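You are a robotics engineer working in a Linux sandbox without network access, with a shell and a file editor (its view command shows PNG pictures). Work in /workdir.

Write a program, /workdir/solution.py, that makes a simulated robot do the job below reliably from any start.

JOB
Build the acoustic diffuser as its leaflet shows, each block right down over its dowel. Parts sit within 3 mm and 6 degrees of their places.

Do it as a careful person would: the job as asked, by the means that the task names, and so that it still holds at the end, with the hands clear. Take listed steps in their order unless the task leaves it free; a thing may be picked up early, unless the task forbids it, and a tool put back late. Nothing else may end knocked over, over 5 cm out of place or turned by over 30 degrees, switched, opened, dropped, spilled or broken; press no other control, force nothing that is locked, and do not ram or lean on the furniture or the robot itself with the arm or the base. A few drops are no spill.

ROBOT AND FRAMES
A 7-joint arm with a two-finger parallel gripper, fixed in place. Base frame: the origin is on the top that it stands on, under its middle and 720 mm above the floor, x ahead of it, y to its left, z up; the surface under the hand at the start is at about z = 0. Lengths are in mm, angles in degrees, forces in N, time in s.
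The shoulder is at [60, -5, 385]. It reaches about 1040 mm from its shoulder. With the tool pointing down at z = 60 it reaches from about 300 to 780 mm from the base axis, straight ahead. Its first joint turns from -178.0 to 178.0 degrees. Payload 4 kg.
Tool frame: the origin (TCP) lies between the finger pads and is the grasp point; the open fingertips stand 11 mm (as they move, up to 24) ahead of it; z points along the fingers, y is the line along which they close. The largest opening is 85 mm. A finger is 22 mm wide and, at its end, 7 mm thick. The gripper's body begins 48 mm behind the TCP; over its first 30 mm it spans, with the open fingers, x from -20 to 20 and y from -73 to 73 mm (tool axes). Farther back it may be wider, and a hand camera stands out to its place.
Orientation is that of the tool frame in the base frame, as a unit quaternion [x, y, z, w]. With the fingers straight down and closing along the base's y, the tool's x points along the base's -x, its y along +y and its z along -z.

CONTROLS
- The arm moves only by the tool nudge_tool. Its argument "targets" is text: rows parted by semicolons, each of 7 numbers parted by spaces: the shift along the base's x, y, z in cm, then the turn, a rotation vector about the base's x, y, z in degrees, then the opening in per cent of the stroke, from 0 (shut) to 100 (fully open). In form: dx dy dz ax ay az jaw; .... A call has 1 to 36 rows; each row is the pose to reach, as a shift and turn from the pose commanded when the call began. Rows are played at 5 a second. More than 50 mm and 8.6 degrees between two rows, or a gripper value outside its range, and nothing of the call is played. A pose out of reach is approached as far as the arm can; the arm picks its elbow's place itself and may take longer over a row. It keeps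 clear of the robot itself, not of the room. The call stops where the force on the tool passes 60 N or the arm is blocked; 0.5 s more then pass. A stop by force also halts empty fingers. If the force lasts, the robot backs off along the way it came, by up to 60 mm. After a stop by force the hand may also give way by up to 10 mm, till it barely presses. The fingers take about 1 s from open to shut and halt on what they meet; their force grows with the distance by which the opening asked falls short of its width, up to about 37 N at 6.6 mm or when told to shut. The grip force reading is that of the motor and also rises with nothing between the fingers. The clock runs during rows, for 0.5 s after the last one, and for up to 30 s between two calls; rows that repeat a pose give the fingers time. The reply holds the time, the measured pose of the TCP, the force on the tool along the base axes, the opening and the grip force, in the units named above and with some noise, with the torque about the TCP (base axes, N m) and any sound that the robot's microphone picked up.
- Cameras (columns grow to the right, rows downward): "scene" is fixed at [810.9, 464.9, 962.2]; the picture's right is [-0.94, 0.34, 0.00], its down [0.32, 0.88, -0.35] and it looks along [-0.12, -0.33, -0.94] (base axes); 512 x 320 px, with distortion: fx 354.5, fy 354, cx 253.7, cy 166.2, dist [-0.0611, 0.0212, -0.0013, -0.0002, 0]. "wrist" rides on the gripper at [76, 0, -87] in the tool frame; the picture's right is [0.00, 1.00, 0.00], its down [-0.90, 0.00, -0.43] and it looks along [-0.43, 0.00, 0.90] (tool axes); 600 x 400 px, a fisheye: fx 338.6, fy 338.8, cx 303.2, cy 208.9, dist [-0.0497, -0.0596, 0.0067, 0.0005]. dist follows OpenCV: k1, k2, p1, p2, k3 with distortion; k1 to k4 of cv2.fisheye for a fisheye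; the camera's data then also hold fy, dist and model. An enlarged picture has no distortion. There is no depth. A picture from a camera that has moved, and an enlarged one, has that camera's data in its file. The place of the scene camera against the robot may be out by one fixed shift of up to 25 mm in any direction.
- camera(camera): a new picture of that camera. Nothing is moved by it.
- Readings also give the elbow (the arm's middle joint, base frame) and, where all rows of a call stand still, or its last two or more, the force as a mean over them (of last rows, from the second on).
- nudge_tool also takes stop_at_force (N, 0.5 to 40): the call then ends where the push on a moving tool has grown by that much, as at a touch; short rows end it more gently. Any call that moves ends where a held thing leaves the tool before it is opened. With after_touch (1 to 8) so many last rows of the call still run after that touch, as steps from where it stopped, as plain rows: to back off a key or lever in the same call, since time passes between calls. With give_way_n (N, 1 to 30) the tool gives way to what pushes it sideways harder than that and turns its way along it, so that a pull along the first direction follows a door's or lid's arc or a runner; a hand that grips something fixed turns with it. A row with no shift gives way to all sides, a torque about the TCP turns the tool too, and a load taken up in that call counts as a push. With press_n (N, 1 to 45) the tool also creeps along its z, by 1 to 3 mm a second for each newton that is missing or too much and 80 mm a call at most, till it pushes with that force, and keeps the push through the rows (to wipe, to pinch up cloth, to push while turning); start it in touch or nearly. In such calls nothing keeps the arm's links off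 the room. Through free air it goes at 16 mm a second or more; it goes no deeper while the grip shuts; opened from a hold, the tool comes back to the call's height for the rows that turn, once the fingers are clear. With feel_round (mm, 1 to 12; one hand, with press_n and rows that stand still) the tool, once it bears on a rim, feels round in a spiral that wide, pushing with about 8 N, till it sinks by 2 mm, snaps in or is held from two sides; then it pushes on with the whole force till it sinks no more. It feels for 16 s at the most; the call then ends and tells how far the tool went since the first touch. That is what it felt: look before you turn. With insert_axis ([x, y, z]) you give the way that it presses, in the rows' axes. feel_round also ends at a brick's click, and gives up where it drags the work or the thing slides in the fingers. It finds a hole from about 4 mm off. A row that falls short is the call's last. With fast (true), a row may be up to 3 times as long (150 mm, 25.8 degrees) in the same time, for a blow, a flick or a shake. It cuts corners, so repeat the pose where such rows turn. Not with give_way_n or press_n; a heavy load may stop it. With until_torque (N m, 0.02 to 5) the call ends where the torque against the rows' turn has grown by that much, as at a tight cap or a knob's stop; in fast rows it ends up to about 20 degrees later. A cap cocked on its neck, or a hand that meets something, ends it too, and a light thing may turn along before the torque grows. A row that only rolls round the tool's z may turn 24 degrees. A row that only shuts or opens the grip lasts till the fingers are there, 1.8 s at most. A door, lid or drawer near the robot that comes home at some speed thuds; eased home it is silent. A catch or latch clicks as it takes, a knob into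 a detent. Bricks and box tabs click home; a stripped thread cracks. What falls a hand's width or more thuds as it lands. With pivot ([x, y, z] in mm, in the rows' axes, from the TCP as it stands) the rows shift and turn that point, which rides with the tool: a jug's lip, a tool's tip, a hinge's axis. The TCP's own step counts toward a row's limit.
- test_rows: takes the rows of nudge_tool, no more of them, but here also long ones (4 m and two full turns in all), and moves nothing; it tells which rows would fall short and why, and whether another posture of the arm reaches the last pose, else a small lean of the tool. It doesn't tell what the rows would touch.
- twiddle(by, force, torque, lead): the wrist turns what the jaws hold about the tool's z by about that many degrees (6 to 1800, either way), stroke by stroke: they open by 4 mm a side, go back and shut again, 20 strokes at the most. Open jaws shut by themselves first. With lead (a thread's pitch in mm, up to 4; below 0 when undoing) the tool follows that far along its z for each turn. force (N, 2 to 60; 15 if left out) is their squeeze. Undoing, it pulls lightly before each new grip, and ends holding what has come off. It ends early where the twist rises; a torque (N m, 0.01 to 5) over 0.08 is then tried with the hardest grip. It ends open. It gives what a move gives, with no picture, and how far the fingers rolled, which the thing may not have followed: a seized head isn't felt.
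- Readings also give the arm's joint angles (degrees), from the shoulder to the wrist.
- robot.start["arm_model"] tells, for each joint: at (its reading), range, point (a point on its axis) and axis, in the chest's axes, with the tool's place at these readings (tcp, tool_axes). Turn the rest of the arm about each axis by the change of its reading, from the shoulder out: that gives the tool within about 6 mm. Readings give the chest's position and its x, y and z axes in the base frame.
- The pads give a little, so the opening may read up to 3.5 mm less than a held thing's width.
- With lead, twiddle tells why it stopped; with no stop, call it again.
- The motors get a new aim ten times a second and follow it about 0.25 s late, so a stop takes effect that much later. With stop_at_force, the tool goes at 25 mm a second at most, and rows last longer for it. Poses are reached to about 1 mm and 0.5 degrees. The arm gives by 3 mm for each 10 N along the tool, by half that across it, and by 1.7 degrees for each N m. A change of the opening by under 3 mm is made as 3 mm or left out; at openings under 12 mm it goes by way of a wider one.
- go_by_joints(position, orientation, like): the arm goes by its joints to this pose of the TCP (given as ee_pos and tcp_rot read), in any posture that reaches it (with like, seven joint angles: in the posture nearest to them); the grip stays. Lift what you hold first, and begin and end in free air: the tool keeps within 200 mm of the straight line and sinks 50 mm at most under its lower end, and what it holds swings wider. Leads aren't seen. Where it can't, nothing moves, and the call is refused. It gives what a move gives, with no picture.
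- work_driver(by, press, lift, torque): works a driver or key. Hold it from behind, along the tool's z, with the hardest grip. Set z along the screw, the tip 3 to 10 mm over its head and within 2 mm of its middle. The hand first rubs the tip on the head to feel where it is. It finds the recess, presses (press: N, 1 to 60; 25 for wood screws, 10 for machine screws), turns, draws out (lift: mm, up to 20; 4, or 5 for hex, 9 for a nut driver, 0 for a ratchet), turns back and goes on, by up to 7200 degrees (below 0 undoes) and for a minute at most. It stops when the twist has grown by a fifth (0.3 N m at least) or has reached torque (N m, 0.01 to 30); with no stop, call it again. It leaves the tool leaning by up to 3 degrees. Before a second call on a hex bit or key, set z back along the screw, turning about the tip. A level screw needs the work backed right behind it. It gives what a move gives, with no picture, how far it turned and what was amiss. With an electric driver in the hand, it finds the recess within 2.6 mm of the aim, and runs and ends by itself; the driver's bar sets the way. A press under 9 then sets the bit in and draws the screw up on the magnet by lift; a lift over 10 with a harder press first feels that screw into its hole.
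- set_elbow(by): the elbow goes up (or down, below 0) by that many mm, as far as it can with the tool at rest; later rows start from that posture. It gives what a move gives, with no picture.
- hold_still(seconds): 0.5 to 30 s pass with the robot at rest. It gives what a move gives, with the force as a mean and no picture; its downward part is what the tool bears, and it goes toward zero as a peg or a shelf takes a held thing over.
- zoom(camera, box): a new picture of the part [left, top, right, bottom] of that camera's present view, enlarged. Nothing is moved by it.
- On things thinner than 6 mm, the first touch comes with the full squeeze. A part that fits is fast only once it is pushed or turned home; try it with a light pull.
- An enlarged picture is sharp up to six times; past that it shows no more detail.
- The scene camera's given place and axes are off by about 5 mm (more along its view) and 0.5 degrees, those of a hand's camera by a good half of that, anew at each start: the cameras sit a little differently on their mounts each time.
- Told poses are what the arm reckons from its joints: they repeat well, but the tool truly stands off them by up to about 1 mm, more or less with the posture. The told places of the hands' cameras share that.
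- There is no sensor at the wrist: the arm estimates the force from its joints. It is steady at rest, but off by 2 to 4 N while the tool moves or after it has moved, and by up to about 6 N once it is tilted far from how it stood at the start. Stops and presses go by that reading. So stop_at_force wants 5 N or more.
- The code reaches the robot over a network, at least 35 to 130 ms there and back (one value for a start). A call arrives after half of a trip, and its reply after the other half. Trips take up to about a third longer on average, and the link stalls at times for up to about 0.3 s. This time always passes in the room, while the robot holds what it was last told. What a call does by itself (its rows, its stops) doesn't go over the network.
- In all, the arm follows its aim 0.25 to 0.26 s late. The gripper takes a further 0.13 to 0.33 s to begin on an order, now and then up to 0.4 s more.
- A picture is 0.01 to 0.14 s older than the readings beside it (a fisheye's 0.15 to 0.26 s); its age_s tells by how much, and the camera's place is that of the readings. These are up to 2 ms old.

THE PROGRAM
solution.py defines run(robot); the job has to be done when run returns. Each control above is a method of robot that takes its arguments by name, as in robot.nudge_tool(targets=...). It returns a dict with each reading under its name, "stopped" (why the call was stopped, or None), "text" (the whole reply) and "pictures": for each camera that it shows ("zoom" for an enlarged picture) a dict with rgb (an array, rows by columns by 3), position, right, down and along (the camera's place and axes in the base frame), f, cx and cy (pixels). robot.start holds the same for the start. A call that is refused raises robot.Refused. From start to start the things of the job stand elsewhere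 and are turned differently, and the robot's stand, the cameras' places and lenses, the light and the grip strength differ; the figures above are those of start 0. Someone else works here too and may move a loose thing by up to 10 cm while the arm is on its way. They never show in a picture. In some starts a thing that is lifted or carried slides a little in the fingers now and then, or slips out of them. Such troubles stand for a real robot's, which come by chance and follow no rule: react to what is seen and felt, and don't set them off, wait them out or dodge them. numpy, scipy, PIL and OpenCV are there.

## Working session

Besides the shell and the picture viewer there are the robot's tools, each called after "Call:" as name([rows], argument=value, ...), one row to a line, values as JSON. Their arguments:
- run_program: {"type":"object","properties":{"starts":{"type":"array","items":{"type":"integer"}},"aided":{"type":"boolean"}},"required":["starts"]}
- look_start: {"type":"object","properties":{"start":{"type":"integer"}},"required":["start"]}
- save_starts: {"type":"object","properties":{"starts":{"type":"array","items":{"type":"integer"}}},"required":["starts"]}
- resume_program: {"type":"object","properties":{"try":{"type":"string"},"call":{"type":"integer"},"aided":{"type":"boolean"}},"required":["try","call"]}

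Start 0 reads:
time: 0.0
ee_pos: [520.3, 181.0, 317.8]
tcp_rot: [0.0, 1.0, 0.001, 0.001]
force: [0.0, 0.0, 0.0]
ft_torque: [0.0, 0.0, 0.0]
opening: 85.2
grip_force: 0.0
joint angles: [-1.8, 34.9, -39.0, 83.0, 22.5, 69.9, 140.1]
elbow: [296.9, -13.9, 732.0]
chest position: [0.1, -0.1, 384.9]
chest axes: [[1.0, 0.0, 0.0], [0.0, 1.0, 0.0], [0.0, 0.0, 1.0]]
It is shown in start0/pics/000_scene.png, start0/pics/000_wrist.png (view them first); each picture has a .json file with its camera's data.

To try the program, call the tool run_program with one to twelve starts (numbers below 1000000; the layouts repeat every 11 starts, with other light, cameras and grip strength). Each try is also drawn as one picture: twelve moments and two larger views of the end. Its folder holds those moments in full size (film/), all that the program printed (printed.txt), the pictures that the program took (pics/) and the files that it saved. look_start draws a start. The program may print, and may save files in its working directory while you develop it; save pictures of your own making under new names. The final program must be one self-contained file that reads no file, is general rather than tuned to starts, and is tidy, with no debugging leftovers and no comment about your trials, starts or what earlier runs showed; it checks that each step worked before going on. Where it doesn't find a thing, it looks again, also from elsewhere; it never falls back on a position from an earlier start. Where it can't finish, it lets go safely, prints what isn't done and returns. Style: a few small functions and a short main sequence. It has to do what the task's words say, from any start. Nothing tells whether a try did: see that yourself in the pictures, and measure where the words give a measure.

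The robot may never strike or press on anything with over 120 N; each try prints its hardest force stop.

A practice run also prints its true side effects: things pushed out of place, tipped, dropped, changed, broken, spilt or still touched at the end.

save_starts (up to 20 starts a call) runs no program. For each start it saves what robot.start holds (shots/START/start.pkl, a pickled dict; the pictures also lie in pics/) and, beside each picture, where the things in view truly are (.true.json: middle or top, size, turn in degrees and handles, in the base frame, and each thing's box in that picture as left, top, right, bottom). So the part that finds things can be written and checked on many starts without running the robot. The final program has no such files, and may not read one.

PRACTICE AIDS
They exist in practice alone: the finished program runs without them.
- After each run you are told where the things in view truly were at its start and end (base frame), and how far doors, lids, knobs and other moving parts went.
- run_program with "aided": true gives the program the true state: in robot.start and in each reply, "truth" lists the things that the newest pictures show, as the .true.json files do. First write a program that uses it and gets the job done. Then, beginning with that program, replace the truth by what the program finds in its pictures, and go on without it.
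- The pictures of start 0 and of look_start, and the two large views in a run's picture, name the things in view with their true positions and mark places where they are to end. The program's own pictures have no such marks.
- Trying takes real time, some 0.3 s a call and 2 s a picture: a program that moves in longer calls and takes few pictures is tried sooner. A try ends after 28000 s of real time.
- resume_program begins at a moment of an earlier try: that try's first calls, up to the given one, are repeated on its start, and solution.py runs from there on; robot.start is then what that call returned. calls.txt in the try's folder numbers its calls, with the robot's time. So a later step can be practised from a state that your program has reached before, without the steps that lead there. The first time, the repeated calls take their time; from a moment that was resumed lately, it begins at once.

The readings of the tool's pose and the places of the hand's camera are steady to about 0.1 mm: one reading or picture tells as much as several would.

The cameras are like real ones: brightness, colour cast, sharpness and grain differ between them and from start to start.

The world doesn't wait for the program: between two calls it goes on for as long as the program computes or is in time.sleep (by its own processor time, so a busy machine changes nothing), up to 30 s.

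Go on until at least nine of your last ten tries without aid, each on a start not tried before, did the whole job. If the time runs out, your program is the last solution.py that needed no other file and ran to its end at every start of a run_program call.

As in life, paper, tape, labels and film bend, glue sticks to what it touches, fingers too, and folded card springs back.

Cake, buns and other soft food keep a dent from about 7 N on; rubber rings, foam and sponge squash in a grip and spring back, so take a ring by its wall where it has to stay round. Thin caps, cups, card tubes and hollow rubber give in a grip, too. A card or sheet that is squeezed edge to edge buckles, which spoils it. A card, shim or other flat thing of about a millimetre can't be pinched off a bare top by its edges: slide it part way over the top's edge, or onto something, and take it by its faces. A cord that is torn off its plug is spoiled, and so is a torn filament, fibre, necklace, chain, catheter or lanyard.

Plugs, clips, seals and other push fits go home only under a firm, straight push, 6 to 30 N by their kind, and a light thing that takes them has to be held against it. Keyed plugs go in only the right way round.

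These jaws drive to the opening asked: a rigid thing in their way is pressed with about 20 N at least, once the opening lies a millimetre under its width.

```bash
cd /workdir; ls -laR . | head -50; cat start0/pics/*.json; nproc; free -g; python3 -c "import cv2, scipy, numpy; print(cv2.__version__, scipy.__version__, numpy.__version__)"
```

```text
.:
total 16
drwxr-xr-x  4 agent agent 4096 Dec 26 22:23 .
drwxr-xr-x 22 root  root  4096 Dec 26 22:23 ..
drwxr-xr-x  2 agent agent 4096 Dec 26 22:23 pics
drwxr-xr-x  3 agent agent 4096 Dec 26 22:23 start0

./pics:
total 8
drwxr-xr-x 2 agent agent 4096 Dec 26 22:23 .
drwxr-xr-x 4 agent agent 4096 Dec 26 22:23 ..

./start0:
total 12
drwxr-xr-x 3 agent agent 4096 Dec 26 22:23 .
drwxr-xr-x 4 agent agent 4096 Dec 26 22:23 ..
drwxr-xr-x 2 agent agent 4096 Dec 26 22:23 pics

./start0/pics:
total 708
drwxr-xr-x 2 agent agent   4096 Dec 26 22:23 .
drwxr-xr-x 3 agent agent   4096 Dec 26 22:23 ..
-rw-r--r-- 1 agent agent    274 Jan  1  1970 000_scene.json
-rw-r--r-- 1 agent agent 286166 Jan  1  1970 000_scene.png
-rw-r--r-- 1 agent agent    268 Jan  1  1970 000_wrist.json
-rw-r--r-- 1 agent agent 419926 Jan  1  1970 000_wrist.png
{"position": [810.9, 464.9, 962.2], "right": [-0.9408, 0.339, 0.0], "down": [0.3178, 0.8821, -0.3478], "along": [-0.1179, -0.3272, -0.9376], "f": 354.5, "cx": 253.7, "cy": 166.2, "fy": 354.0, "dist": [-0.0611, 0.0212, -0.0013, -0.0002, 0], "model": "radial", "age_s": 0.095}{"position": [444.4, 180.7, 404.9], "right": [-0.0002, 1.0, -0.0003], "down": [0.9019, 0.0004, 0.432], "along": [0.432, -0.0002, -0.9019], "f": 338.6, "cx": 303.2, "cy": 208.9, "fy": 338.8, "dist": [-0.0497, -0.0596, 0.0067, 0.0005], "model": "fisheye", "age_s": 0.23}2
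               total        used        free      shared  buff/cache   available
Mem:               3           0           3           0           0           3
Swap:              0           0           0
4.12.0 1.16.1 2.3.5
```

View /workdir/start0/pics/000_scene.png

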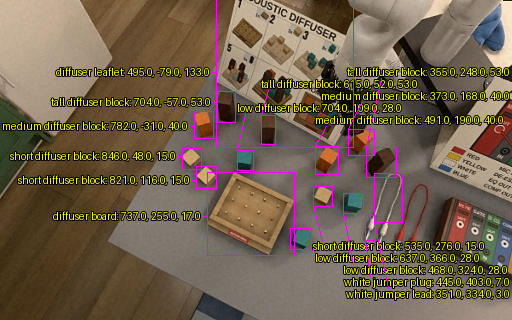

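View /workdir/start0/pics/000_wrist.png

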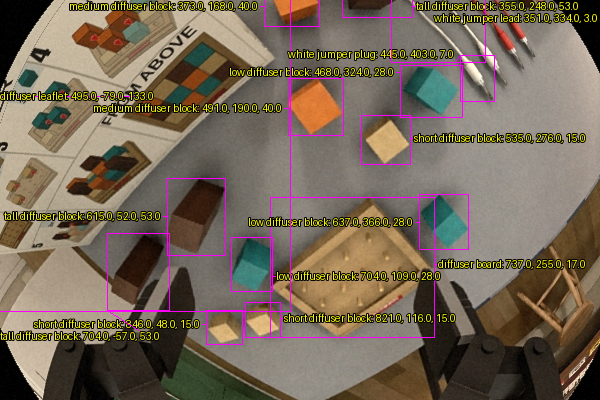

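Call:
save_starts(starts=[0,1,2,3,4,5,6,7,8,9,10,11,12,13,14,15,16,17,18,19])

```text
shots/0: start.pkl, pics/000_scene.true.json, pics/000_wrist.true.json
shots/1: start.pkl, pics/000_scene.true.json, pics/000_wrist.true.json
shots/2: start.pkl, pics/000_scene.true.json, pics/000_wrist.true.json
shots/3: start.pkl, pics/000_scene.true.json, pics/000_wrist.true.json
shots/4: start.pkl, pics/000_scene.true.json, pics/000_wrist.true.json
shots/5: start.pkl, pics/000_scene.true.json, pics/000_wrist.true.json
shots/6: start.pkl, pics/000_scene.true.json, pics/000_wrist.true.json
shots/7: start.pkl, pics/000_scene.true.json, pics/000_wrist.true.json
shots/8: start.pkl, pics/000_scene.true.json, pics/000_wrist.true.json
shots/9: start.pkl, pics/000_scene.true.json, pics/000_wrist.true.json
shots/10: start.pkl, pics/000_scene.true.json, pics/000_wrist.true.json
shots/11: start.pkl, pics/000_scene.true.json, pics/000_wrist.true.json
shots/12: start.pkl, pics/000_scene.true.json, pics/000_wrist.true.json
shots/13: start.pkl, pics/000_scene.true.json, pics/000_wrist.true.json
shots/14: start.pkl, pics/000_scene.true.json, pics/000_wrist.true.json
shots/15: start.pkl, pics/000_scene.true.json, pics/000_wrist.true.json
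shots/16: start.pkl, pics/000_scene.true.json, pics/000_wrist.true.json
shots/17: start.pkl, pics/000_scene.true.json, pics/000_wrist.true.json
shots/18: start.pkl, pics/000_scene.true.json, pics/000_wrist.true.json
shots/19: start.pkl, pics/000_scene.true.json, pics/000_wrist.true.json
```

```bash
cd /workdir; ls -R shots/0; cat shots/0/pics/000_scene.true.json; echo; python3 -c "
import pickle
d=pickle.load(open('shots/0/start.pkl','rb'))
for k,v in d.items():
    if k=='pictures':
        for c,p in v.items():
            print(c,{a:(b if a!='rgb' else b.shape) for a,b in p.items()})
    else: print(k,repr(v))
"
```

```text
shots/0:
pics
start.pkl

shots/0/pics:
000_scene.json
000_scene.png
000_scene.true.json
000_wrist.json
000_wrist.png
000_wrist.true.json
{"time_s": 0.0, "things": [{"name": "diffuser board", "centre": [737.0, 255.0, 17.0], "size": [185.0, 162.0, 34.0], "yaw": 134.0, "tilt": 0, "foot_top_z": [0.0, 34.0], "box": [207, 172, 294, 255]}, {"name": "short diffuser block", "centre": [821.0, 116.0, 15.0], "size": [38.0, 38.0, 30.0], "yaw": 118.0, "tilt": 0, "foot_top_z": [0.0, 30.0], "box": [196, 166, 216, 188]}, {"name": "short diffuser block", "centre": [535.0, 276.0, 15.0], "size": [38.0, 38.0, 30.0], "yaw": -139.0, "tilt": 0, "foot_top_z": [0.0, 30.0], "box": [313, 186, 332, 206]}, {"name": "short diffuser block", "centre": [846.0, 48.0, 15.0], "size": [38.0, 38.0, 30.0], "yaw": 115.0, "tilt": 0, "foot_top_z": [0.0, 30.0], "box": [182, 148, 201, 169]}, {"name": "low diffuser block", "centre": [637.0, 366.0, 28.0], "size": [38.0, 38.0, 55.0], "yaw": 48.0, "tilt": 0, "foot_top_z": [0.0, 55.0], "box": [290, 228, 311, 249]}, {"name": "low diffuser block", "centre": [704.0, 109.0, 28.0], "size": [38.0, 38.0, 55.0], "yaw": 151.0, "tilt": 0, "foot_top_z": [0.0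, 55.0], "box": [237, 150, 253, 170]}, {"name": "low diffuser block", "centre": [468.0, 324.0, 28.0], "size": [38.0, 38.0, 55.0], "yaw": 148.0, "tilt": 0, "foot_top_z": [0.0, 55.0], "box": [343, 193, 363, 213]}, {"name": "medium diffuser block", "centre": [491.0, 190.0, 40.0], "size": [38.0, 38.0, 80.0], "yaw": -54.0, "tilt": 0, "foot_top_z": [0.0, 80.0], "box": [315, 146, 338, 174]}, {"name": "medium diffuser block", "centre": [782.0, -31.0, 40.0], "size": [38.0, 38.0, 80.0], "yaw": -92.0, "tilt": 0, "foot_top_z": [0.0, 80.0], "box": [194, 111, 213, 138]}, {"name": "medium diffuser block", "centre": [373.0, 168.0, 40.0], "size": [38.0, 38.0, 80.0], "yaw": 22.0, "tilt": 0, "foot_top_z": [0.0, 80.0], "box": [348, 129, 374, 155]}, {"name": "tall diffuser block", "centre": [615.0, 52.0, 53.0], "size": [38.0, 38.0, 105.0], "yaw": 159.0, "tilt": 0, "foot_top_z": [0.0, 105.0], "box": [261, 115, 275, 144]}, {"name": "tall diffuser block", "centre": [355.0, 248.0, 53.0], "size": [38.0, 38.0, 105.0], "yaw": -175.0, "tilt": 0, "foot_top_z": [0.0, 105.0], "box": [366, 147, 396, 177]}, {"name": "tall diffuser block", "centre": [704.0, -57.0, 53.0], "size": [38.0, 38.0, 105.0], "yaw": 148.0, "tilt": 0, "foot_top_z": [0.0, 105.0], "box": [217, 91, 235, 122]}, {"name": "diffuser leaflet", "centre": [495.0, -79.0, 133.0], "size": [420.0, 193.0, 265.0], "yaw": 128.0, "tilt": 0, "foot_top_z": [0.0, 265.0], "box": [216, -3, 353, 147]}, {"name": "white jumper plug", "centre": [445.0, 403.0, 7.0], "size": [13.0, 13.0, 71.0], "yaw": 135.0, "tilt": 90, "foot_top_z": [0.0, 13.0], "box": [365, 215, 375, 240]}, {"name": "white jumper lead", "centre": [351.0, 334.0, 3.0], "corners": [[296.0, 298.0, 2.0], [315.0, 280.0, 2.0], [420.0, 378.0, 7.0], [395.0, 403.0, 7.0]], "top_z": 7.0, "box": [374, 173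, 402, 222]}]}
stopped None
text 'time: 0.0\nee_pos: [520.3, 181.0, 317.8]\ntcp_rot: [0.0, 1.0, 0.001, 0.001]\nforce: [0.0, 0.0, 0.0]\nft_torque: [0.0, 0.0, 0.0]\nopening: 85.2\ngrip_force: 0.0\njoint angles: [-1.8, 34.9, -39.0, 83.0, 22.5, 69.9, 140.1]\nelbow: [296.9, -13.9, 732.0]\nchest position: [0.1, -0.1, 384.9]\nchest axes: [[1.0, 0.0, 0.0], [0.0, 1.0, 0.0], [0.0, 0.0, 1.0]]'
time 0.0
ee_pos [520.3, 181.0, 317.8]
tcp_rot [0.0, 1.0, 0.001, 0.001]
force [0.0, 0.0, 0.0]
ft_torque [0.0, 0.0, 0.0]
opening 85.2
grip_force 0.0
joint angles [-1.8, 34.9, -39.0, 83.0, 22.5, 69.9, 140.1]
elbow [296.9, -13.9, 732.0]
chest position [0.1, -0.1, 384.9]
chest axes [[1.0, 0.0, 0.0], [0.0, 1.0, 0.0], [0.0, 0.0, 1.0]]
scene {'position': array([810.9, 464.9, 962.2]), 'right': array([-0.9408,  0.339 ,  0.    ]), 'down': array([ 0.3178,  0.8821, -0.3478]), 'along': array([-0.1179, -0.3272, -0.9376]), 'f': 354.5, 'cx': 253.7, 'cy': 166.2, 'fy': 354.0, 'dist': array([-0.0611,  0.0212, -0.0013, -0.0002,  0.    ]), 'model': 'radial', 'age_s': 0.095, 'rgb': (320, 512, 3)}
wrist {'position': array([444.4, 180.7, 404.9]), 'right': array([-2.e-04,  1.e+00, -3.e-04]), 'down': array([9.019e-01, 4.000e-04, 4.320e-01]), 'along': array([ 4.320e-01, -2.000e-04, -9.019e-01]), 'f': 338.6, 'cx': 303.2, 'cy': 208.9, 'fy': 338.8, 'dist': array([-0.0497, -0.0596,  0.0067,  0.0005]), 'model': 'fisheye', 'age_s': 0.23, 'rgb': (400, 600, 3)}
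arm_model {'at': [-1.79, 34.86, -39.03, 83.04, 22.5, 69.95, 140.14], 'range': [[-175.0, 175.0], [-126.0, 126.0], [-175.0, 175.0], [2.0, 145.0], [-175.0, 175.0], [-117.0, 117.0], [-175.0, 175.0]], 'point': [[60.0, 0.0, -128.3], [59.8, -5.4, 0.0], [179.8, -15.5, 172.7], [296.9, -14.2, 347.6], [444.1, 116.5, 278.7], [520.3, 180.5, 242.5], [520.4, 180.8, 75.1]], 'axis': [[0.0, 0.0, 1.0], [0.0312, 0.9995, 0.0], [-0.5714, 0.0178, -0.8205], [-0.4922, 0.7926, 0.3599], [-0.7211, -0.6028, 0.3415], [-0.6413, 0.7673, 0.0003], [-0.001, -0.0012, 1.0]], 'slides': [False, False, False, False, False, False, False], 'tcp': [520.5, 181.0, -67.0], 'tool_axes': [[-1.0, -0.0005, -0.001], [-0.0005, 1.0, 0.0012], [0.001, 0.0012, -1.0]]}
```

```bash
cd /workdir; mkdir -p tmp; cat > tmp/m.py <<'E'
import pickle, cv2, numpy as np, json
ims=[];ws=[]
for s in range(12):
    d=pickle.load(open(f'shots/{s}/start.pkl','rb'))
    a=d['pictures']['scene']['rgb'].copy(); cv2.putText(a,str(s),(5,20),0,0.7,(255,255,0),2); ims.append(a)
    a=d['pictures']['wrist']['rgb'].copy(); cv2.putText(a,str(s),(5,20),0,0.7,(255,255,0),2); ws.append(a)
    print(s,d['ee_pos'],d['tcp_rot'],d['pictures']['scene']['position'],d['pictures']['scene']['along'],d['pictures']['scene']['rgb'].shape,d['pictures']['wrist']['rgb'].shape,d['pictures']['wrist']['model'],d['pictures']['wrist']['f'], d['joint angles'])
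def grid(l,n): return np.vstack([np.hstack(l[i:i+n]) for i in range(0,len(l),n)])
cv2.imwrite('tmp/sc.png',grid(ims,3)[...,::-1]); cv2.imwrite('tmp/wr.png',grid(ws,3)[...,::-1])
for s in range(20):
    t=json.load(open(f'shots/{s}/pics/000_scene.true.json'))['things']
    print('---',s)
    for x in t:
        if s<11 or 'block' not in x['name']: print('  ',x['name'],x.get('centre'),x.get('size'),x.get('yaw'),x.get('tilt'), round(np.hypot(*x['centre'][:2])))
E
python3 tmp/m.py
```

```text
0 [520.3, 181.0, 317.8] [0.0, 1.0, 0.001, 0.001] [810.9 464.9 962.2] [-0.1179 -0.3272 -0.9376] (320, 512, 3) (400, 600, 3) fisheye 338.6 [-1.8, 34.9, -39.0, 83.0, 22.5, 69.9, 140.1]
1 [526.5, -98.3, 287.3] [0.0, 1.0, 0.0, 0.0] [688.9 382.1 963.8] [ 0.0117 -0.2276 -0.9737] (320, 512, 3) (400, 600, 3) fisheye 338.6 [16.3, 33.9, 45.2, 92.0, -25.8, 65.1, -144.9]
2 [426.8, 199.3, 310.4] [0.0, 1.0, 0.001, 0.001] [989.3  75.  931.1] [-0.308   0.1287 -0.9426] (320, 512, 3) (400, 600, 3) fisheye 338.6 [3.9, 24.2, -34.2, 99.3, 15.2, 61.1, 136.8]
3 [502.1, -11.3, 349.7] [0.001, 1.0, 0.0, 0.0] [970.  283.1 897.6] [-0.327  -0.1099 -0.9386] (320, 512, 3) (400, 600, 3) fisheye 338.6 [-44.1, 43.6, -79.1, 89.6, 43.1, 82.8, 142.2]
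4 [538.7, -75.1, 274.7] [0.0, 1.0, 0.0, 0.001] [818.4 279.9 967.1] [-0.1549 -0.0547 -0.9864] (320, 512, 3) (400, 600, 3) fisheye 338.6 [18.8, 35.8, 45.2, 91.6, -27.5, 64.1, -146.9]
5 [143.3, -435.8, 319.3] [0.002, 1.0, 0.001, 0.0] [ 795.7 -155.1  989. ] [-0.1987 -0.2516 -0.9472] (320, 512, 3) (400, 600, 3) fisheye 338.6 [-76.6, 23.0, 4.0, 94.2, -1.8, 63.0, -99.1]
6 [483.6, -246.8, 353.2] [0.0, 1.0, 0.001, 0.0] [ 328.4  484.2 1024.5] [ 0.1934 -0.2384 -0.9517] (320, 512, 3) (400, 600, 3) fisheye 338.6 [-13.5, 28.2, 27.1, 81.6, -13.0, 73.4, -138.4]
7 [418.6, -227.5, 302.2] [0.001, 1.0, 0.0, 0.001] [ 435.5 1001.4  921.9] [ 0.1989 -0.7154 -0.6698] (320, 512, 3) (400, 600, 3) fisheye 338.6 [-16.1, 22.3, 22.7, 100.3, -9.9, 59.3, -137.8]
8 [502.7, -205.4, 320.5] [0.0, 1.0, -0.001, -0.001] [ 799.5  269.9 1017. ] [-0.2035 -0.1046 -0.9735] (320, 512, 3) (400, 600, 3) fisheye 338.6 [-1.7, 31.2, 37.4, 86.0, -19.5, 69.4, -138.0]
9 [352.2, 268.7, 269.3] [0.0, 1.0, 0.0, 0.0] [820.4 273.9 984.6] [-0.1395 -0.0604 -0.9884] (320, 512, 3) (400, 600, 3) fisheye 338.6 [35.4, 21.8, -9.3, 107.5, 4.4, 51.1, 133.2]
10 [468.4, 18.9, 331.9] [0.0, 1.0, 0.001, 0.0] [ 332.5  676.3 1271.1] [ 0.1405 -0.3068 -0.9413] (320, 512, 3) (400, 600, 3) fisheye 338.6 [-41.7, 34.8, -70.1, 97.8, 34.2, 72.3, 143.8]
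11 [436.9, 329.4, 310.9] [0.0, 1.0, 0.0, 0.0] [1578.7 -141.9  847.7] [-0.7583  0.2876 -0.585 ] (320, 512, 3) (400, 600, 3) fisheye 338.6 [34.8, 30.9, -10.0, 83.3, 5.6, 66.3, 134.4]
--- 0
   diffuser board [737.0, 255.0, 17.0] [185.0, 162.0, 34.0] 134.0 0 780
   short diffuser block [821.0, 116.0, 15.0] [38.0, 38.0, 30.0] 118.0 0 829
   short diffuser block [535.0, 276.0, 15.0] [38.0, 38.0, 30.0] -139.0 0 602
   short diffuser block [846.0, 48.0, 15.0] [38.0, 38.0, 30.0] 115.0 0 847
   low diffuser block [637.0, 366.0, 28.0] [38.0, 38.0, 55.0] 48.0 0 735
   low diffuser block [704.0, 109.0, 28.0] [38.0, 38.0, 55.0] 151.0 0 712
   low diffuser block [468.0, 324.0, 28.0] [38.0, 38.0, 55.0] 148.0 0 569
   medium diffuser block [491.0, 190.0, 40.0] [38.0, 38.0, 80.0] -54.0 0 526
   medium diffuser block [782.0, -31.0, 40.0] [38.0, 38.0, 80.0] -92.0 0 783
   medium diffuser block [373.0, 168.0, 40.0] [38.0, 38.0, 80.0] 22.0 0 409
   tall diffuser block [615.0, 52.0, 53.0] [38.0, 38.0, 105.0] 159.0 0 617
   tall diffuser block [355.0, 248.0, 53.0] [38.0, 38.0, 105.0] -175.0 0 433
   tall diffuser block [704.0, -57.0, 53.0] [38.0, 38.0, 105.0] 148.0 0 706
   diffuser leaflet [495.0, -79.0, 133.0] [420.0, 193.0, 265.0] 128.0 0 501
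   white jumper plug [445.0, 403.0, 7.0] [13.0, 13.0, 71.0] 135.0 90 600
   white jumper lead [351.0, 334.0, 3.0] None None None 485
--- 1
   diffuser board [649.0, 157.0, 17.0] [185.0, 162.0, 34.0] 46.0 0 668
   short diffuser block [804.0, 203.0, 15.0] [38.0, 38.0, 30.0] -31.0 0 829
   short diffuser block [686.0, 318.0, 15.0] [38.0, 38.0, 30.0] 164.0 0 756
   short diffuser block [856.0, 74.0, 15.0] [38.0, 38.0, 30.0] 173.0 0 859
   low diffuser block [528.0, 228.0, 28.0] [38.0, 38.0, 55.0] 175.0 0 575
   low diffuser block [750.0, 38.0, 28.0] [38.0, 38.0, 55.0] -47.0 0 751
   low diffuser block [457.0, 318.0, 28.0] [38.0, 38.0, 55.0] 99.0 0 557
   medium diffuser block [508.0, 89.0, 40.0] [38.0, 38.0, 80.0] 127.0 0 516
   medium diffuser block [793.0, -60.0, 40.0] [38.0, 38.0, 80.0] -95.0 0 795
   medium diffuser block [397.0, 272.0, 40.0] [38.0, 38.0, 80.0] 11.0 0 481
   tall diffuser block [685.0, -21.0, 53.0] [38.0, 38.0, 105.0] 168.0 0 685
   tall diffuser block [343.0, 104.0, 53.0] [38.0, 38.0, 105.0] -87.0 0 358
   tall diffuser block [712.0, -127.0, 53.0] [38.0, 38.0, 105.0] 120.0 0 723
   diffuser leaflet [485.0, -122.0, 133.0] [420.0, 193.0, 265.0] 136.0 0 500
--- 2
   diffuser board [734.0, 226.0, 17.0] [185.0, 162.0, 34.0] 49.0 0 768
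   short diffuser block [686.0, 25.0, 15.0] [38.0, 38.0, 30.0] -34.0 0 686
   short diffuser block [645.0, 353.0, 15.0] [38.0, 38.0, 30.0] -18.0 0 735
   short diffuser block [877.0, -5.0, 15.0] [38.0, 38.0, 30.0] 146.0 0 877
   low diffuser block [593.0, 443.0, 28.0] [38.0, 38.0, 55.0] -91.0 0 740
   low diffuser block [723.0, -30.0, 28.0] [38.0, 38.0, 55.0] 126.0 0 724
   low diffuser block [501.0, 363.0, 28.0] [38.0, 38.0, 55.0] -134.0 0 619
   medium diffuser block [552.0, 286.0, 40.0] [38.0, 38.0, 80.0] 101.0 0 622
   medium diffuser block [809.0, -36.0, 40.0] [38.0, 38.0, 80.0] 132.0 0 810
   medium diffuser block [464.0, 217.0, 40.0] [38.0, 38.0, 80.0] 178.0 0 512
   tall diffuser block [621.0, 77.0, 53.0] [38.0, 38.0, 105.0] 128.0 0 626
   tall diffuser block [369.0, 263.0, 53.0] [38.0, 38.0, 105.0] -53.0 0 453
   tall diffuser block [768.0, -113.0, 53.0] [38.0, 38.0, 105.0] -126.0 0 776
   white jumper lead [351.0, 334.0, 3.0] None None None 485
   diffuser leaflet [477.0, -63.0, 133.0] [420.0, 193.0, 265.0] 130.0 0 481
   white jumper plug [445.0, 403.0, 7.0] [13.0, 13.0, 71.0] 135.0 90 600
--- 3
   diffuser board [637.0, 147.0, 17.0] [185.0, 162.0, 34.0] 134.0 0 654
   short diffuser block [764.0, 202.0, 15.0] [38.0, 38.0, 30.0] 156.0 0 790
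   short diffuser block [733.0, 293.0, 15.0] [38.0, 38.0, 30.0] -34.0 0 789
   short diffuser block [841.0, 121.0, 15.0] [38.0, 38.0, 30.0] 163.0 0 850
   low diffuser block [747.0, 429.0, 28.0] [38.0, 38.0, 55.0] 126.0 0 861
   low diffuser block [734.0, 30.0, 28.0] [38.0, 38.0, 55.0] 89.0 0 735
   low diffuser block [455.0, 204.0, 28.0] [38.0, 38.0, 55.0] 158.0 0 499
   medium diffuser block [542.0, 284.0, 40.0] [38.0, 38.0, 80.0] 137.0 0 612
   medium diffuser block [786.0, -25.0, 40.0] [38.0, 38.0, 80.0] 142.0 0 786
   medium diffuser block [506.0, 239.0, 40.0] [38.0, 38.0, 80.0] 138.0 0 560
   tall diffuser block [673.0, -18.0, 53.0] [38.0, 38.0, 105.0] 166.0 0 673
   tall diffuser block [389.0, 275.0, 53.0] [38.0, 38.0, 105.0] 116.0 0 476
   tall diffuser block [725.0, -87.0, 53.0] [38.0, 38.0, 105.0] 124.0 0 730
   diffuser leaflet [466.0, -40.0, 133.0] [420.0, 193.0, 265.0] 137.0 0 468
--- 4
   diffuser board [602.0, 112.0, 17.0] [185.0, 162.0, 34.0] 57.0 0 612
   short diffuser block [804.0, 110.0, 15.0] [38.0, 38.0, 30.0] 124.0 0 811
   short diffuser block [694.0, 279.0, 15.0] [38.0, 38.0, 30.0] -55.0 0 748
   short diffuser block [855.0, -5.0, 15.0] [38.0, 38.0, 30.0] 117.0 0 855
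   low diffuser block [670.0, 354.0, 28.0] [38.0, 38.0, 55.0] 153.0 0 758
   low diffuser block [746.0, 31.0, 28.0] [38.0, 38.0, 55.0] 120.0 0 747
   low diffuser block [511.0, 373.0, 28.0] [38.0, 38.0, 55.0] 155.0 0 633
   medium diffuser block [554.0, 272.0, 40.0] [38.0, 38.0, 80.0] 147.0 0 617
   medium diffuser block [773.0, -63.0, 40.0] [38.0, 38.0, 80.0] -101.0 0 776
   medium diffuser block [468.0, 175.0, 40.0] [38.0, 38.0, 80.0] 148.0 0 500
   tall diffuser block [648.0, -61.0, 53.0] [38.0, 38.0, 105.0] 133.0 0 651
   tall diffuser block [382.0, 257.0, 53.0] [38.0, 38.0, 105.0] -83.0 0 460
   tall diffuser block [700.0, -33.0, 53.0] [38.0, 38.0, 105.0] 136.0 0 701
   diffuser leaflet [432.0, -70.0, 133.0] [420.0, 193.0, 265.0] 135.0 0 438
--- 5
   diffuser board [669.0, -359.0, 17.0] [185.0, 162.0, 34.0] -89.0 0 759
   short diffuser block [595.0, -502.0, 15.0] [38.0, 38.0, 30.0] 101.0 0 778
   short diffuser block [631.0, -130.0, 15.0] [38.0, 38.0, 30.0] 166.0 0 644
   short diffuser block [676.0, -518.0, 15.0] [38.0, 38.0, 30.0] 92.0 0 852
   low diffuser block [491.0, -225.0, 28.0] [38.0, 38.0, 55.0] 97.0 0 540
   low diffuser block [429.0, -426.0, 28.0] [38.0, 38.0, 55.0] 110.0 0 605
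   low diffuser block [569.0, -83.0, 28.0] [38.0, 38.0, 55.0] 92.0 0 575
   medium diffuser block [591.0, -211.0, 40.0] [38.0, 38.0, 80.0] 114.0 0 628
   medium diffuser block [553.0, -573.0, 40.0] [38.0, 38.0, 80.0] 4.0 0 796
   medium diffuser block [461.0, -328.0, 40.0] [38.0, 38.0, 80.0] 28.0 0 566
   tall diffuser block [478.0, -497.0, 53.0] [38.0, 38.0, 105.0] 102.0 0 690
   tall diffuser block [466.0, -75.0, 53.0] [38.0, 38.0, 105.0] -108.0 0 472
   tall diffuser block [437.0, -603.0, 53.0] [38.0, 38.0, 105.0] 129.0 0 745
   diffuser leaflet [269.0, -397.0, 133.0] [420.0, 193.0, 265.0] 87.0 0 480
--- 6
   diffuser board [636.0, 178.0, 17.0] [185.0, 162.0, 34.0] 50.0 0 660
   short diffuser block [532.0, 362.0, 15.0] [38.0, 38.0, 30.0] -163.0 0 643
   short diffuser block [406.0, 315.0, 15.0] [38.0, 38.0, 30.0] -112.0 0 514
   short diffuser block [616.0, 376.0, 15.0] [38.0, 38.0, 30.0] -142.0 0 722
   low diffuser block [355.0, 75.0, 28.0] [38.0, 38.0, 55.0] -112.0 0 363
   low diffuser block [679.0, 333.0, 28.0] [38.0, 38.0, 55.0] -126.0 0 756
   low diffuser block [418.0, 26.0, 28.0] [38.0, 38.0, 55.0] -168.0 0 419
   medium diffuser block [421.0, 227.0, 40.0] [38.0, 38.0, 80.0] -129.0 0 478
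   medium diffuser block [774.0, 378.0, 40.0] [38.0, 38.0, 80.0] 70.0 0 861
   medium diffuser block [531.0, 50.0, 40.0] [38.0, 38.0, 80.0] 148.0 0 533
   tall diffuser block [740.0, 286.0, 53.0] [38.0, 38.0, 105.0] -129.0 0 793
   tall diffuser block [484.0, -35.0, 53.0] [38.0, 38.0, 105.0] 48.0 0 485
   tall diffuser block [775.0, 239.0, 53.0] [38.0, 38.0, 105.0] -140.0 0 811
   voice chain chart [328.0, -441.0, 133.0] [420.0, 193.0, 265.0] -135.0 0 550
   red jumper lead [315.0, -131.0, 3.0] None None None 341
   white jumper lead [373.0, -73.0, 3.0] None None None 380
--- 7
   diffuser board [612.0, 119.0, 17.0] [185.0, 162.0, 34.0] 151.0 0 623
   short diffuser block [797.0, 230.0, 15.0] [38.0, 38.0, 30.0] 150.0 0 830
   short diffuser block [596.0, 354.0, 15.0] [38.0, 38.0, 30.0] -38.0 0 693
   short diffuser block [801.0, -24.0, 15.0] [38.0, 38.0, 30.0] -10.0 0 801
   low diffuser block [514.0, 344.0, 28.0] [38.0, 38.0, 55.0] -129.0 0 618
   low diffuser block [759.0, 29.0, 28.0] [38.0, 38.0, 55.0] 65.0 0 760
   low diffuser block [453.0, 310.0, 28.0] [38.0, 38.0, 55.0] 128.0 0 549
   medium diffuser block [677.0, 277.0, 40.0] [38.0, 38.0, 80.0] 159.0 0 731
   medium diffuser block [736.0, -113.0, 40.0] [38.0, 38.0, 80.0] 98.0 0 745
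   medium diffuser block [479.0, 212.0, 40.0] [38.0, 38.0, 80.0] -70.0 0 524
   tall diffuser block [649.0, -77.0, 53.0] [38.0, 38.0, 105.0] 126.0 0 654
   tall diffuser block [414.0, 254.0, 53.0] [38.0, 38.0, 105.0] -10.0 0 486
   tall diffuser block [702.0, -15.0, 53.0] [38.0, 38.0, 105.0] -175.0 0 702
   diffuser leaflet [424.0, -54.0, 133.0] [420.0, 193.0, 265.0] 135.0 0 427
--- 8
   diffuser board [679.0, 166.0, 17.0] [185.0, 162.0, 34.0] 45.0 0 699
   short diffuser block [847.0, 81.0, 15.0] [38.0, 38.0, 30.0] 144.0 0 851
   short diffuser block [703.0, 334.0, 15.0] [38.0, 38.0, 30.0] -167.0 0 778
   short diffuser block [833.0, -28.0, 15.0] [38.0, 38.0, 30.0] 100.0 0 833
   low diffuser block [605.0, 418.0, 28.0] [38.0, 38.0, 55.0] 70.0 0 735
   low diffuser block [729.0, 19.0, 28.0] [38.0, 38.0, 55.0] -121.0 0 729
   low diffuser block [537.0, 376.0, 28.0] [38.0, 38.0, 55.0] 156.0 0 656
   medium diffuser block [479.0, 112.0, 40.0] [38.0, 38.0, 80.0] 158.0 0 492
   medium diffuser block [749.0, -59.0, 40.0] [38.0, 38.0, 80.0] 123.0 0 751
   medium diffuser block [519.0, 258.0, 40.0] [38.0, 38.0, 80.0] 120.0 0 580
   tall diffuser block [639.0, -43.0, 53.0] [38.0, 38.0, 105.0] 155.0 0 640
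   tall diffuser block [366.0, 198.0, 53.0] [38.0, 38.0, 105.0] 162.0 0 416
   tall diffuser block [721.0, -121.0, 53.0] [38.0, 38.0, 105.0] 136.0 0 731
   diffuser leaflet [423.0, -59.0, 133.0] [420.0, 193.0, 265.0] 136.0 0 427
--- 9
   diffuser board [705.0, 221.0, 17.0] [185.0, 162.0, 34.0] 59.0 0 739
   short diffuser block [690.0, 21.0, 15.0] [38.0, 38.0, 30.0] 142.0 0 690
   short diffuser block [532.0, 316.0, 15.0] [38.0, 38.0, 30.0] 145.0 0 619
   short diffuser block [844.0, 80.0, 15.0] [38.0, 38.0, 30.0] 104.0 0 848
   low diffuser block [489.0, 367.0, 28.0] [38.0, 38.0, 55.0] 155.0 0 611
   low diffuser block [589.0, 62.0, 28.0] [38.0, 38.0, 55.0] 129.0 0 592
   low diffuser block [436.0, 322.0, 28.0] [38.0, 38.0, 55.0] -53.0 0 542
   medium diffuser block [502.0, 221.0, 40.0] [38.0, 38.0, 80.0] 113.0 0 548
   medium diffuser block [788.0, -28.0, 40.0] [38.0, 38.0, 80.0] 125.0 0 788
   medium diffuser block [488.0, 112.0, 40.0] [38.0, 38.0, 80.0] -122.0 0 501
   tall diffuser block [720.0, -68.0, 53.0] [38.0, 38.0, 105.0] 147.0 0 723
   tall diffuser block [343.0, 154.0, 53.0] [38.0, 38.0, 105.0] -24.0 0 376
   tall diffuser block [751.0, -139.0, 53.0] [38.0, 38.0, 105.0] -170.0 0 764
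   white jumper lead [351.0, 334.0, 3.0] None None None 485
   red jumper lead [293.0, 392.0, 3.0] None None None 489
   white jumper plug [445.0, 403.0, 7.0] [13.0, 13.0, 71.0] 135.0 90 600
--- 10
   diffuser board [539.0, 238.0, 17.0] [185.0, 162.0, 34.0] -151.0 0 589
   short diffuser block [609.0, 408.0, 15.0] [38.0, 38.0, 30.0] -140.0 0 733
   short diffuser block [417.0, 125.0, 15.0] [38.0, 38.0, 30.0] 131.0 0 435
   short diffuser block [583.0, 465.0, 15.0] [38.0, 38.0, 30.0] -121.0 0 746
   low diffuser block [346.0, 101.0, 28.0] [38.0, 38.0, 55.0] -128.0 0 360
   low diffuser block [702.0, 333.0, 28.0] [38.0, 38.0, 55.0] -32.0 0 777
   low diffuser block [441.0, 64.0, 28.0] [38.0, 38.0, 55.0] -151.0 0 446
   medium diffuser block [604.0, 89.0, 40.0] [38.0, 38.0, 80.0] -142.0 0 611
   medium diffuser block [750.0, 388.0, 40.0] [38.0, 38.0, 80.0] -96.0 0 844
   medium diffuser block [555.0, 21.0, 40.0] [38.0, 38.0, 80.0] 154.0 0 555
   tall diffuser block [716.0, 162.0, 53.0] [38.0, 38.0, 105.0] -146.0 0 734
   tall diffuser block [483.0, 2.0, 53.0] [38.0, 38.0, 105.0] 111.0 0 483
   tall diffuser block [779.0, 315.0, 53.0] [38.0, 38.0, 105.0] -149.0 0 840
   white jumper lead [373.0, -73.0, 3.0] None None None 380
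   white jumper plug [304.0, 21.0, 7.0] [13.0, 13.0, 71.0] -135.0 90 305
   white jumper plug [279.0, -5.0, 7.0] [13.0, 13.0, 71.0] -135.0 90 279
--- 11
   diffuser board [737.0, 255.0, 17.0] [185.0, 162.0, 34.0] 134.0 0 780
   white jumper plug [445.0, 403.0, 7.0] [13.0, 13.0, 71.0] 135.0 90 600
   white jumper plug [420.0, 428.0, 7.0] [13.0, 13.0, 71.0] 135.0 90 600
   white jumper lead [351.0, 334.0, 3.0] None None None 485
--- 12
   diffuser board [649.0, 157.0, 17.0] [185.0, 162.0, 34.0] 46.0 0 668
   diffuser leaflet [485.0, -122.0, 133.0] [420.0, 193.0, 265.0] 136.0 0 500
   white jumper plug [445.0, 403.0, 7.0] [13.0, 13.0, 71.0] 135.0 90 600
   white jumper lead [351.0, 334.0, 3.0] None None None 485
--- 13
   diffuser board [734.0, 226.0, 17.0] [185.0, 162.0, 34.0] 49.0 0 768
   diffuser leaflet [477.0, -63.0, 133.0] [420.0, 193.0, 265.0] 130.0 0 481
--- 14
   diffuser board [637.0, 147.0, 17.0] [185.0, 162.0, 34.0] 134.0 0 654
   diffuser leaflet [466.0, -40.0, 133.0] [420.0, 193.0, 265.0] 137.0 0 468
--- 15
   diffuser board [602.0, 112.0, 17.0] [185.0, 162.0, 34.0] 57.0 0 612
   diffuser leaflet [432.0, -70.0, 133.0] [420.0, 193.0, 265.0] 135.0 0 438
--- 16
   diffuser board [669.0, -359.0, 17.0] [185.0, 162.0, 34.0] -89.0 0 759
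   red jumper plug [599.0, 88.0, 7.0] [13.0, 13.0, 71.0] 90.0 90 605
   red jumper plug [599.0, 52.0, 7.0] [13.0, 13.0, 71.0] 90.0 90 601
   red jumper lead [484.0, 70.0, 3.0] None None None 489
--- 17
   diffuser board [636.0, 178.0, 17.0] [185.0, 162.0, 34.0] 50.0 0 660
--- 18
   diffuser board [612.0, 119.0, 17.0] [185.0, 162.0, 34.0] 151.0 0 623
   diffuser leaflet [424.0, -54.0, 133.0] [420.0, 193.0, 265.0] 135.0 0 427
--- 19
   diffuser board [679.0, 166.0, 17.0] [185.0, 162.0, 34.0] 45.0 0 699
   diffuser leaflet [423.0, -59.0, 133.0] [420.0, 193.0, 265.0] 136.0 0 427
```

View /workdir/tmp/sc.png

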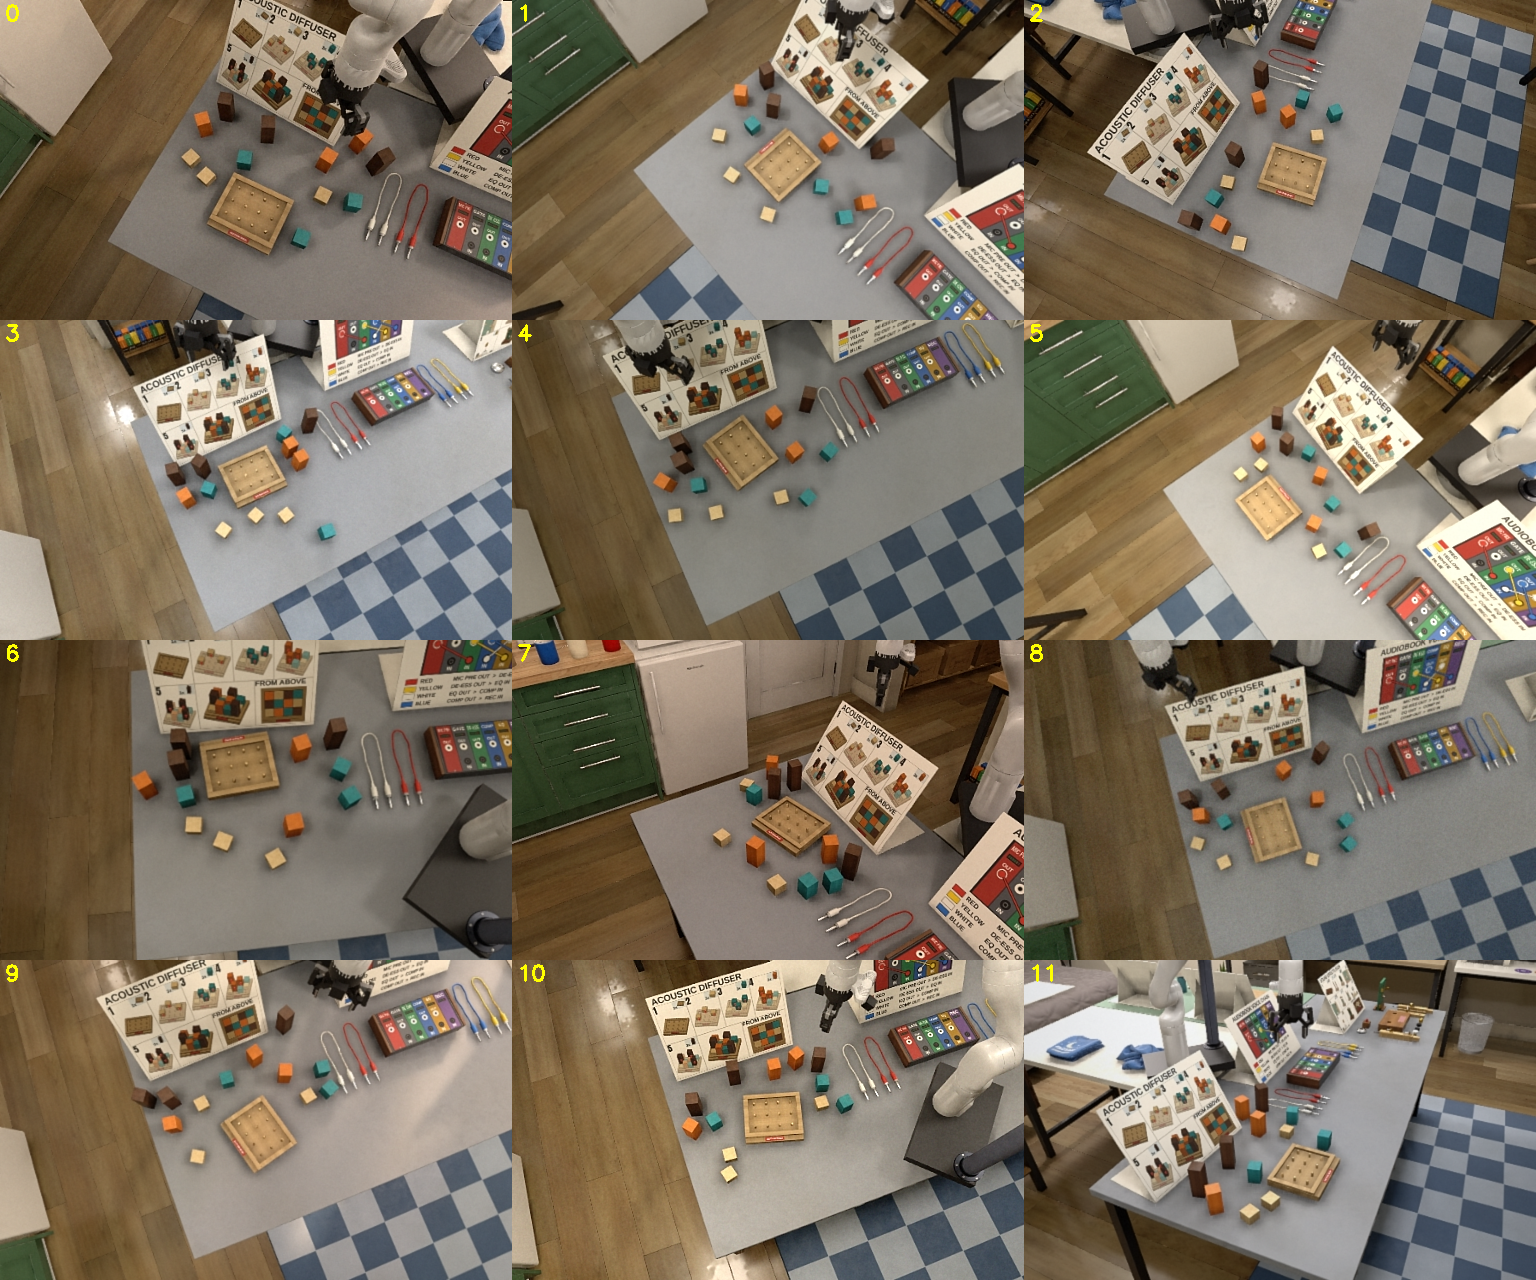

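View /workdir/tmp/wr.png

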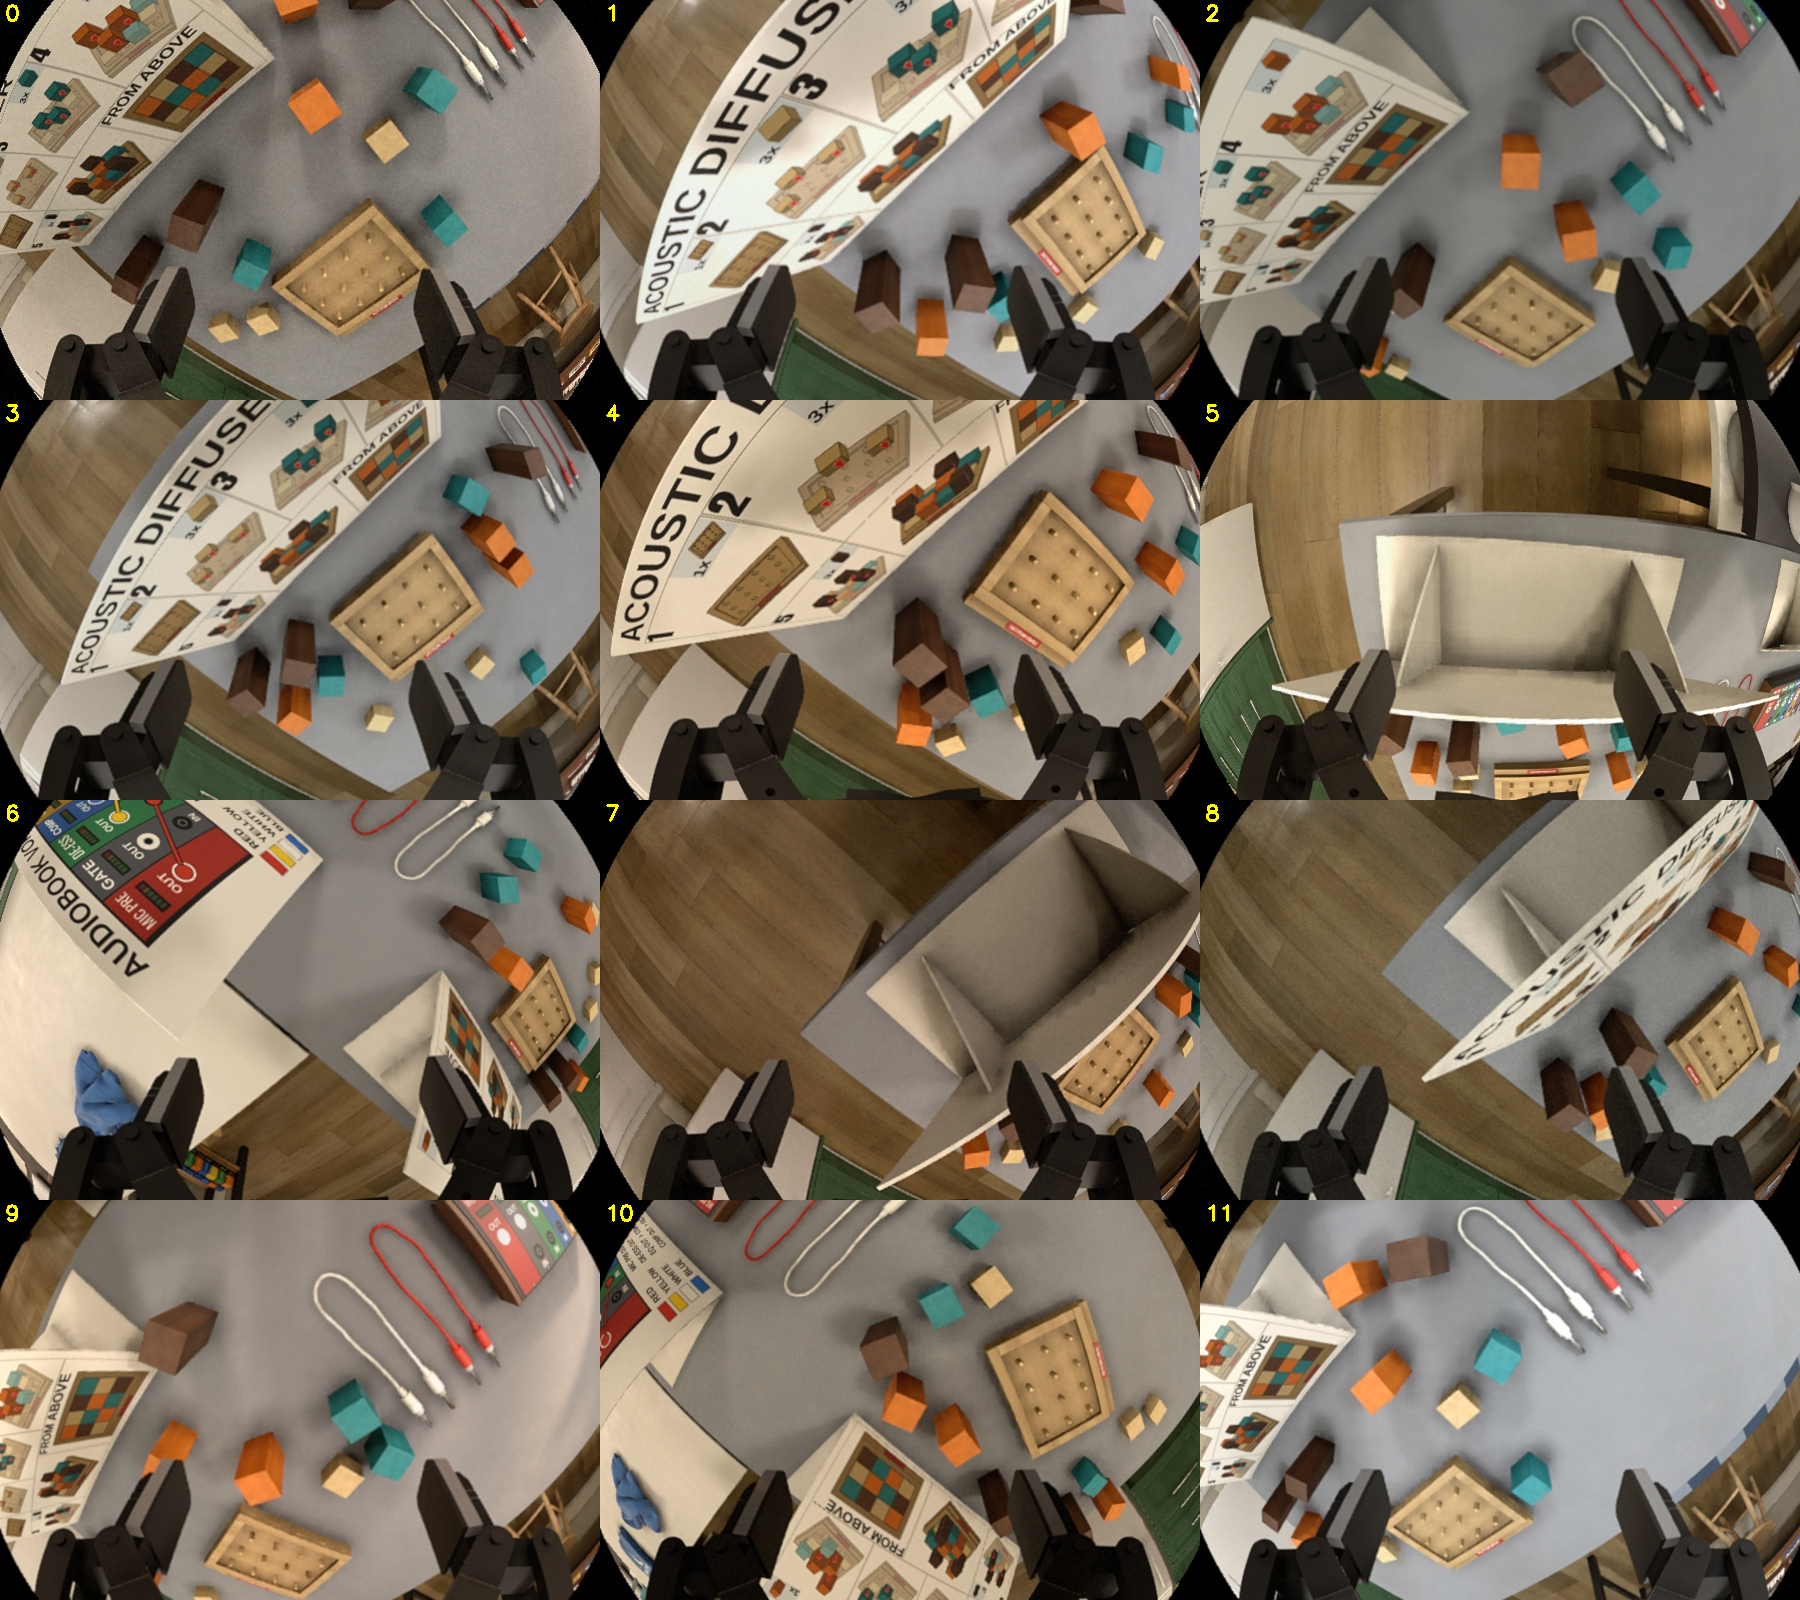

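```bash
cd /workdir; cat > solution.py <<'E'
import numpy as np
def run(robot):
    tr = robot.start.get("truth")
    print(tr)
    sc = robot.start["pictures"]["scene"]
    def proj(p):
        d=np.array(p)-sc["position"]
        z=d@sc["along"]
        return np.array([sc["cx"]+sc["f"]*(d@sc["right"])/z, sc["cy"]+sc["f"]*(d@sc["down"])/z])
    things = tr["things"] if isinstance(tr,dict) else tr
    for t in things:
        if t["name"] in("diffuser board","diffuser leaflet"):
            b=t["box"]
            b=[max(0,b[0]-5),max(0,b[1]-5),min(511,b[2]+5),min(319,b[3]+5)]
            r=robot.zoom(camera="scene",box=b)
            print(r["text"]); print({k:(v if k!="rgb" else v.shape) for k,v in r["pictures"]["zoom"].items()})
E
```

```text
(no output)
```

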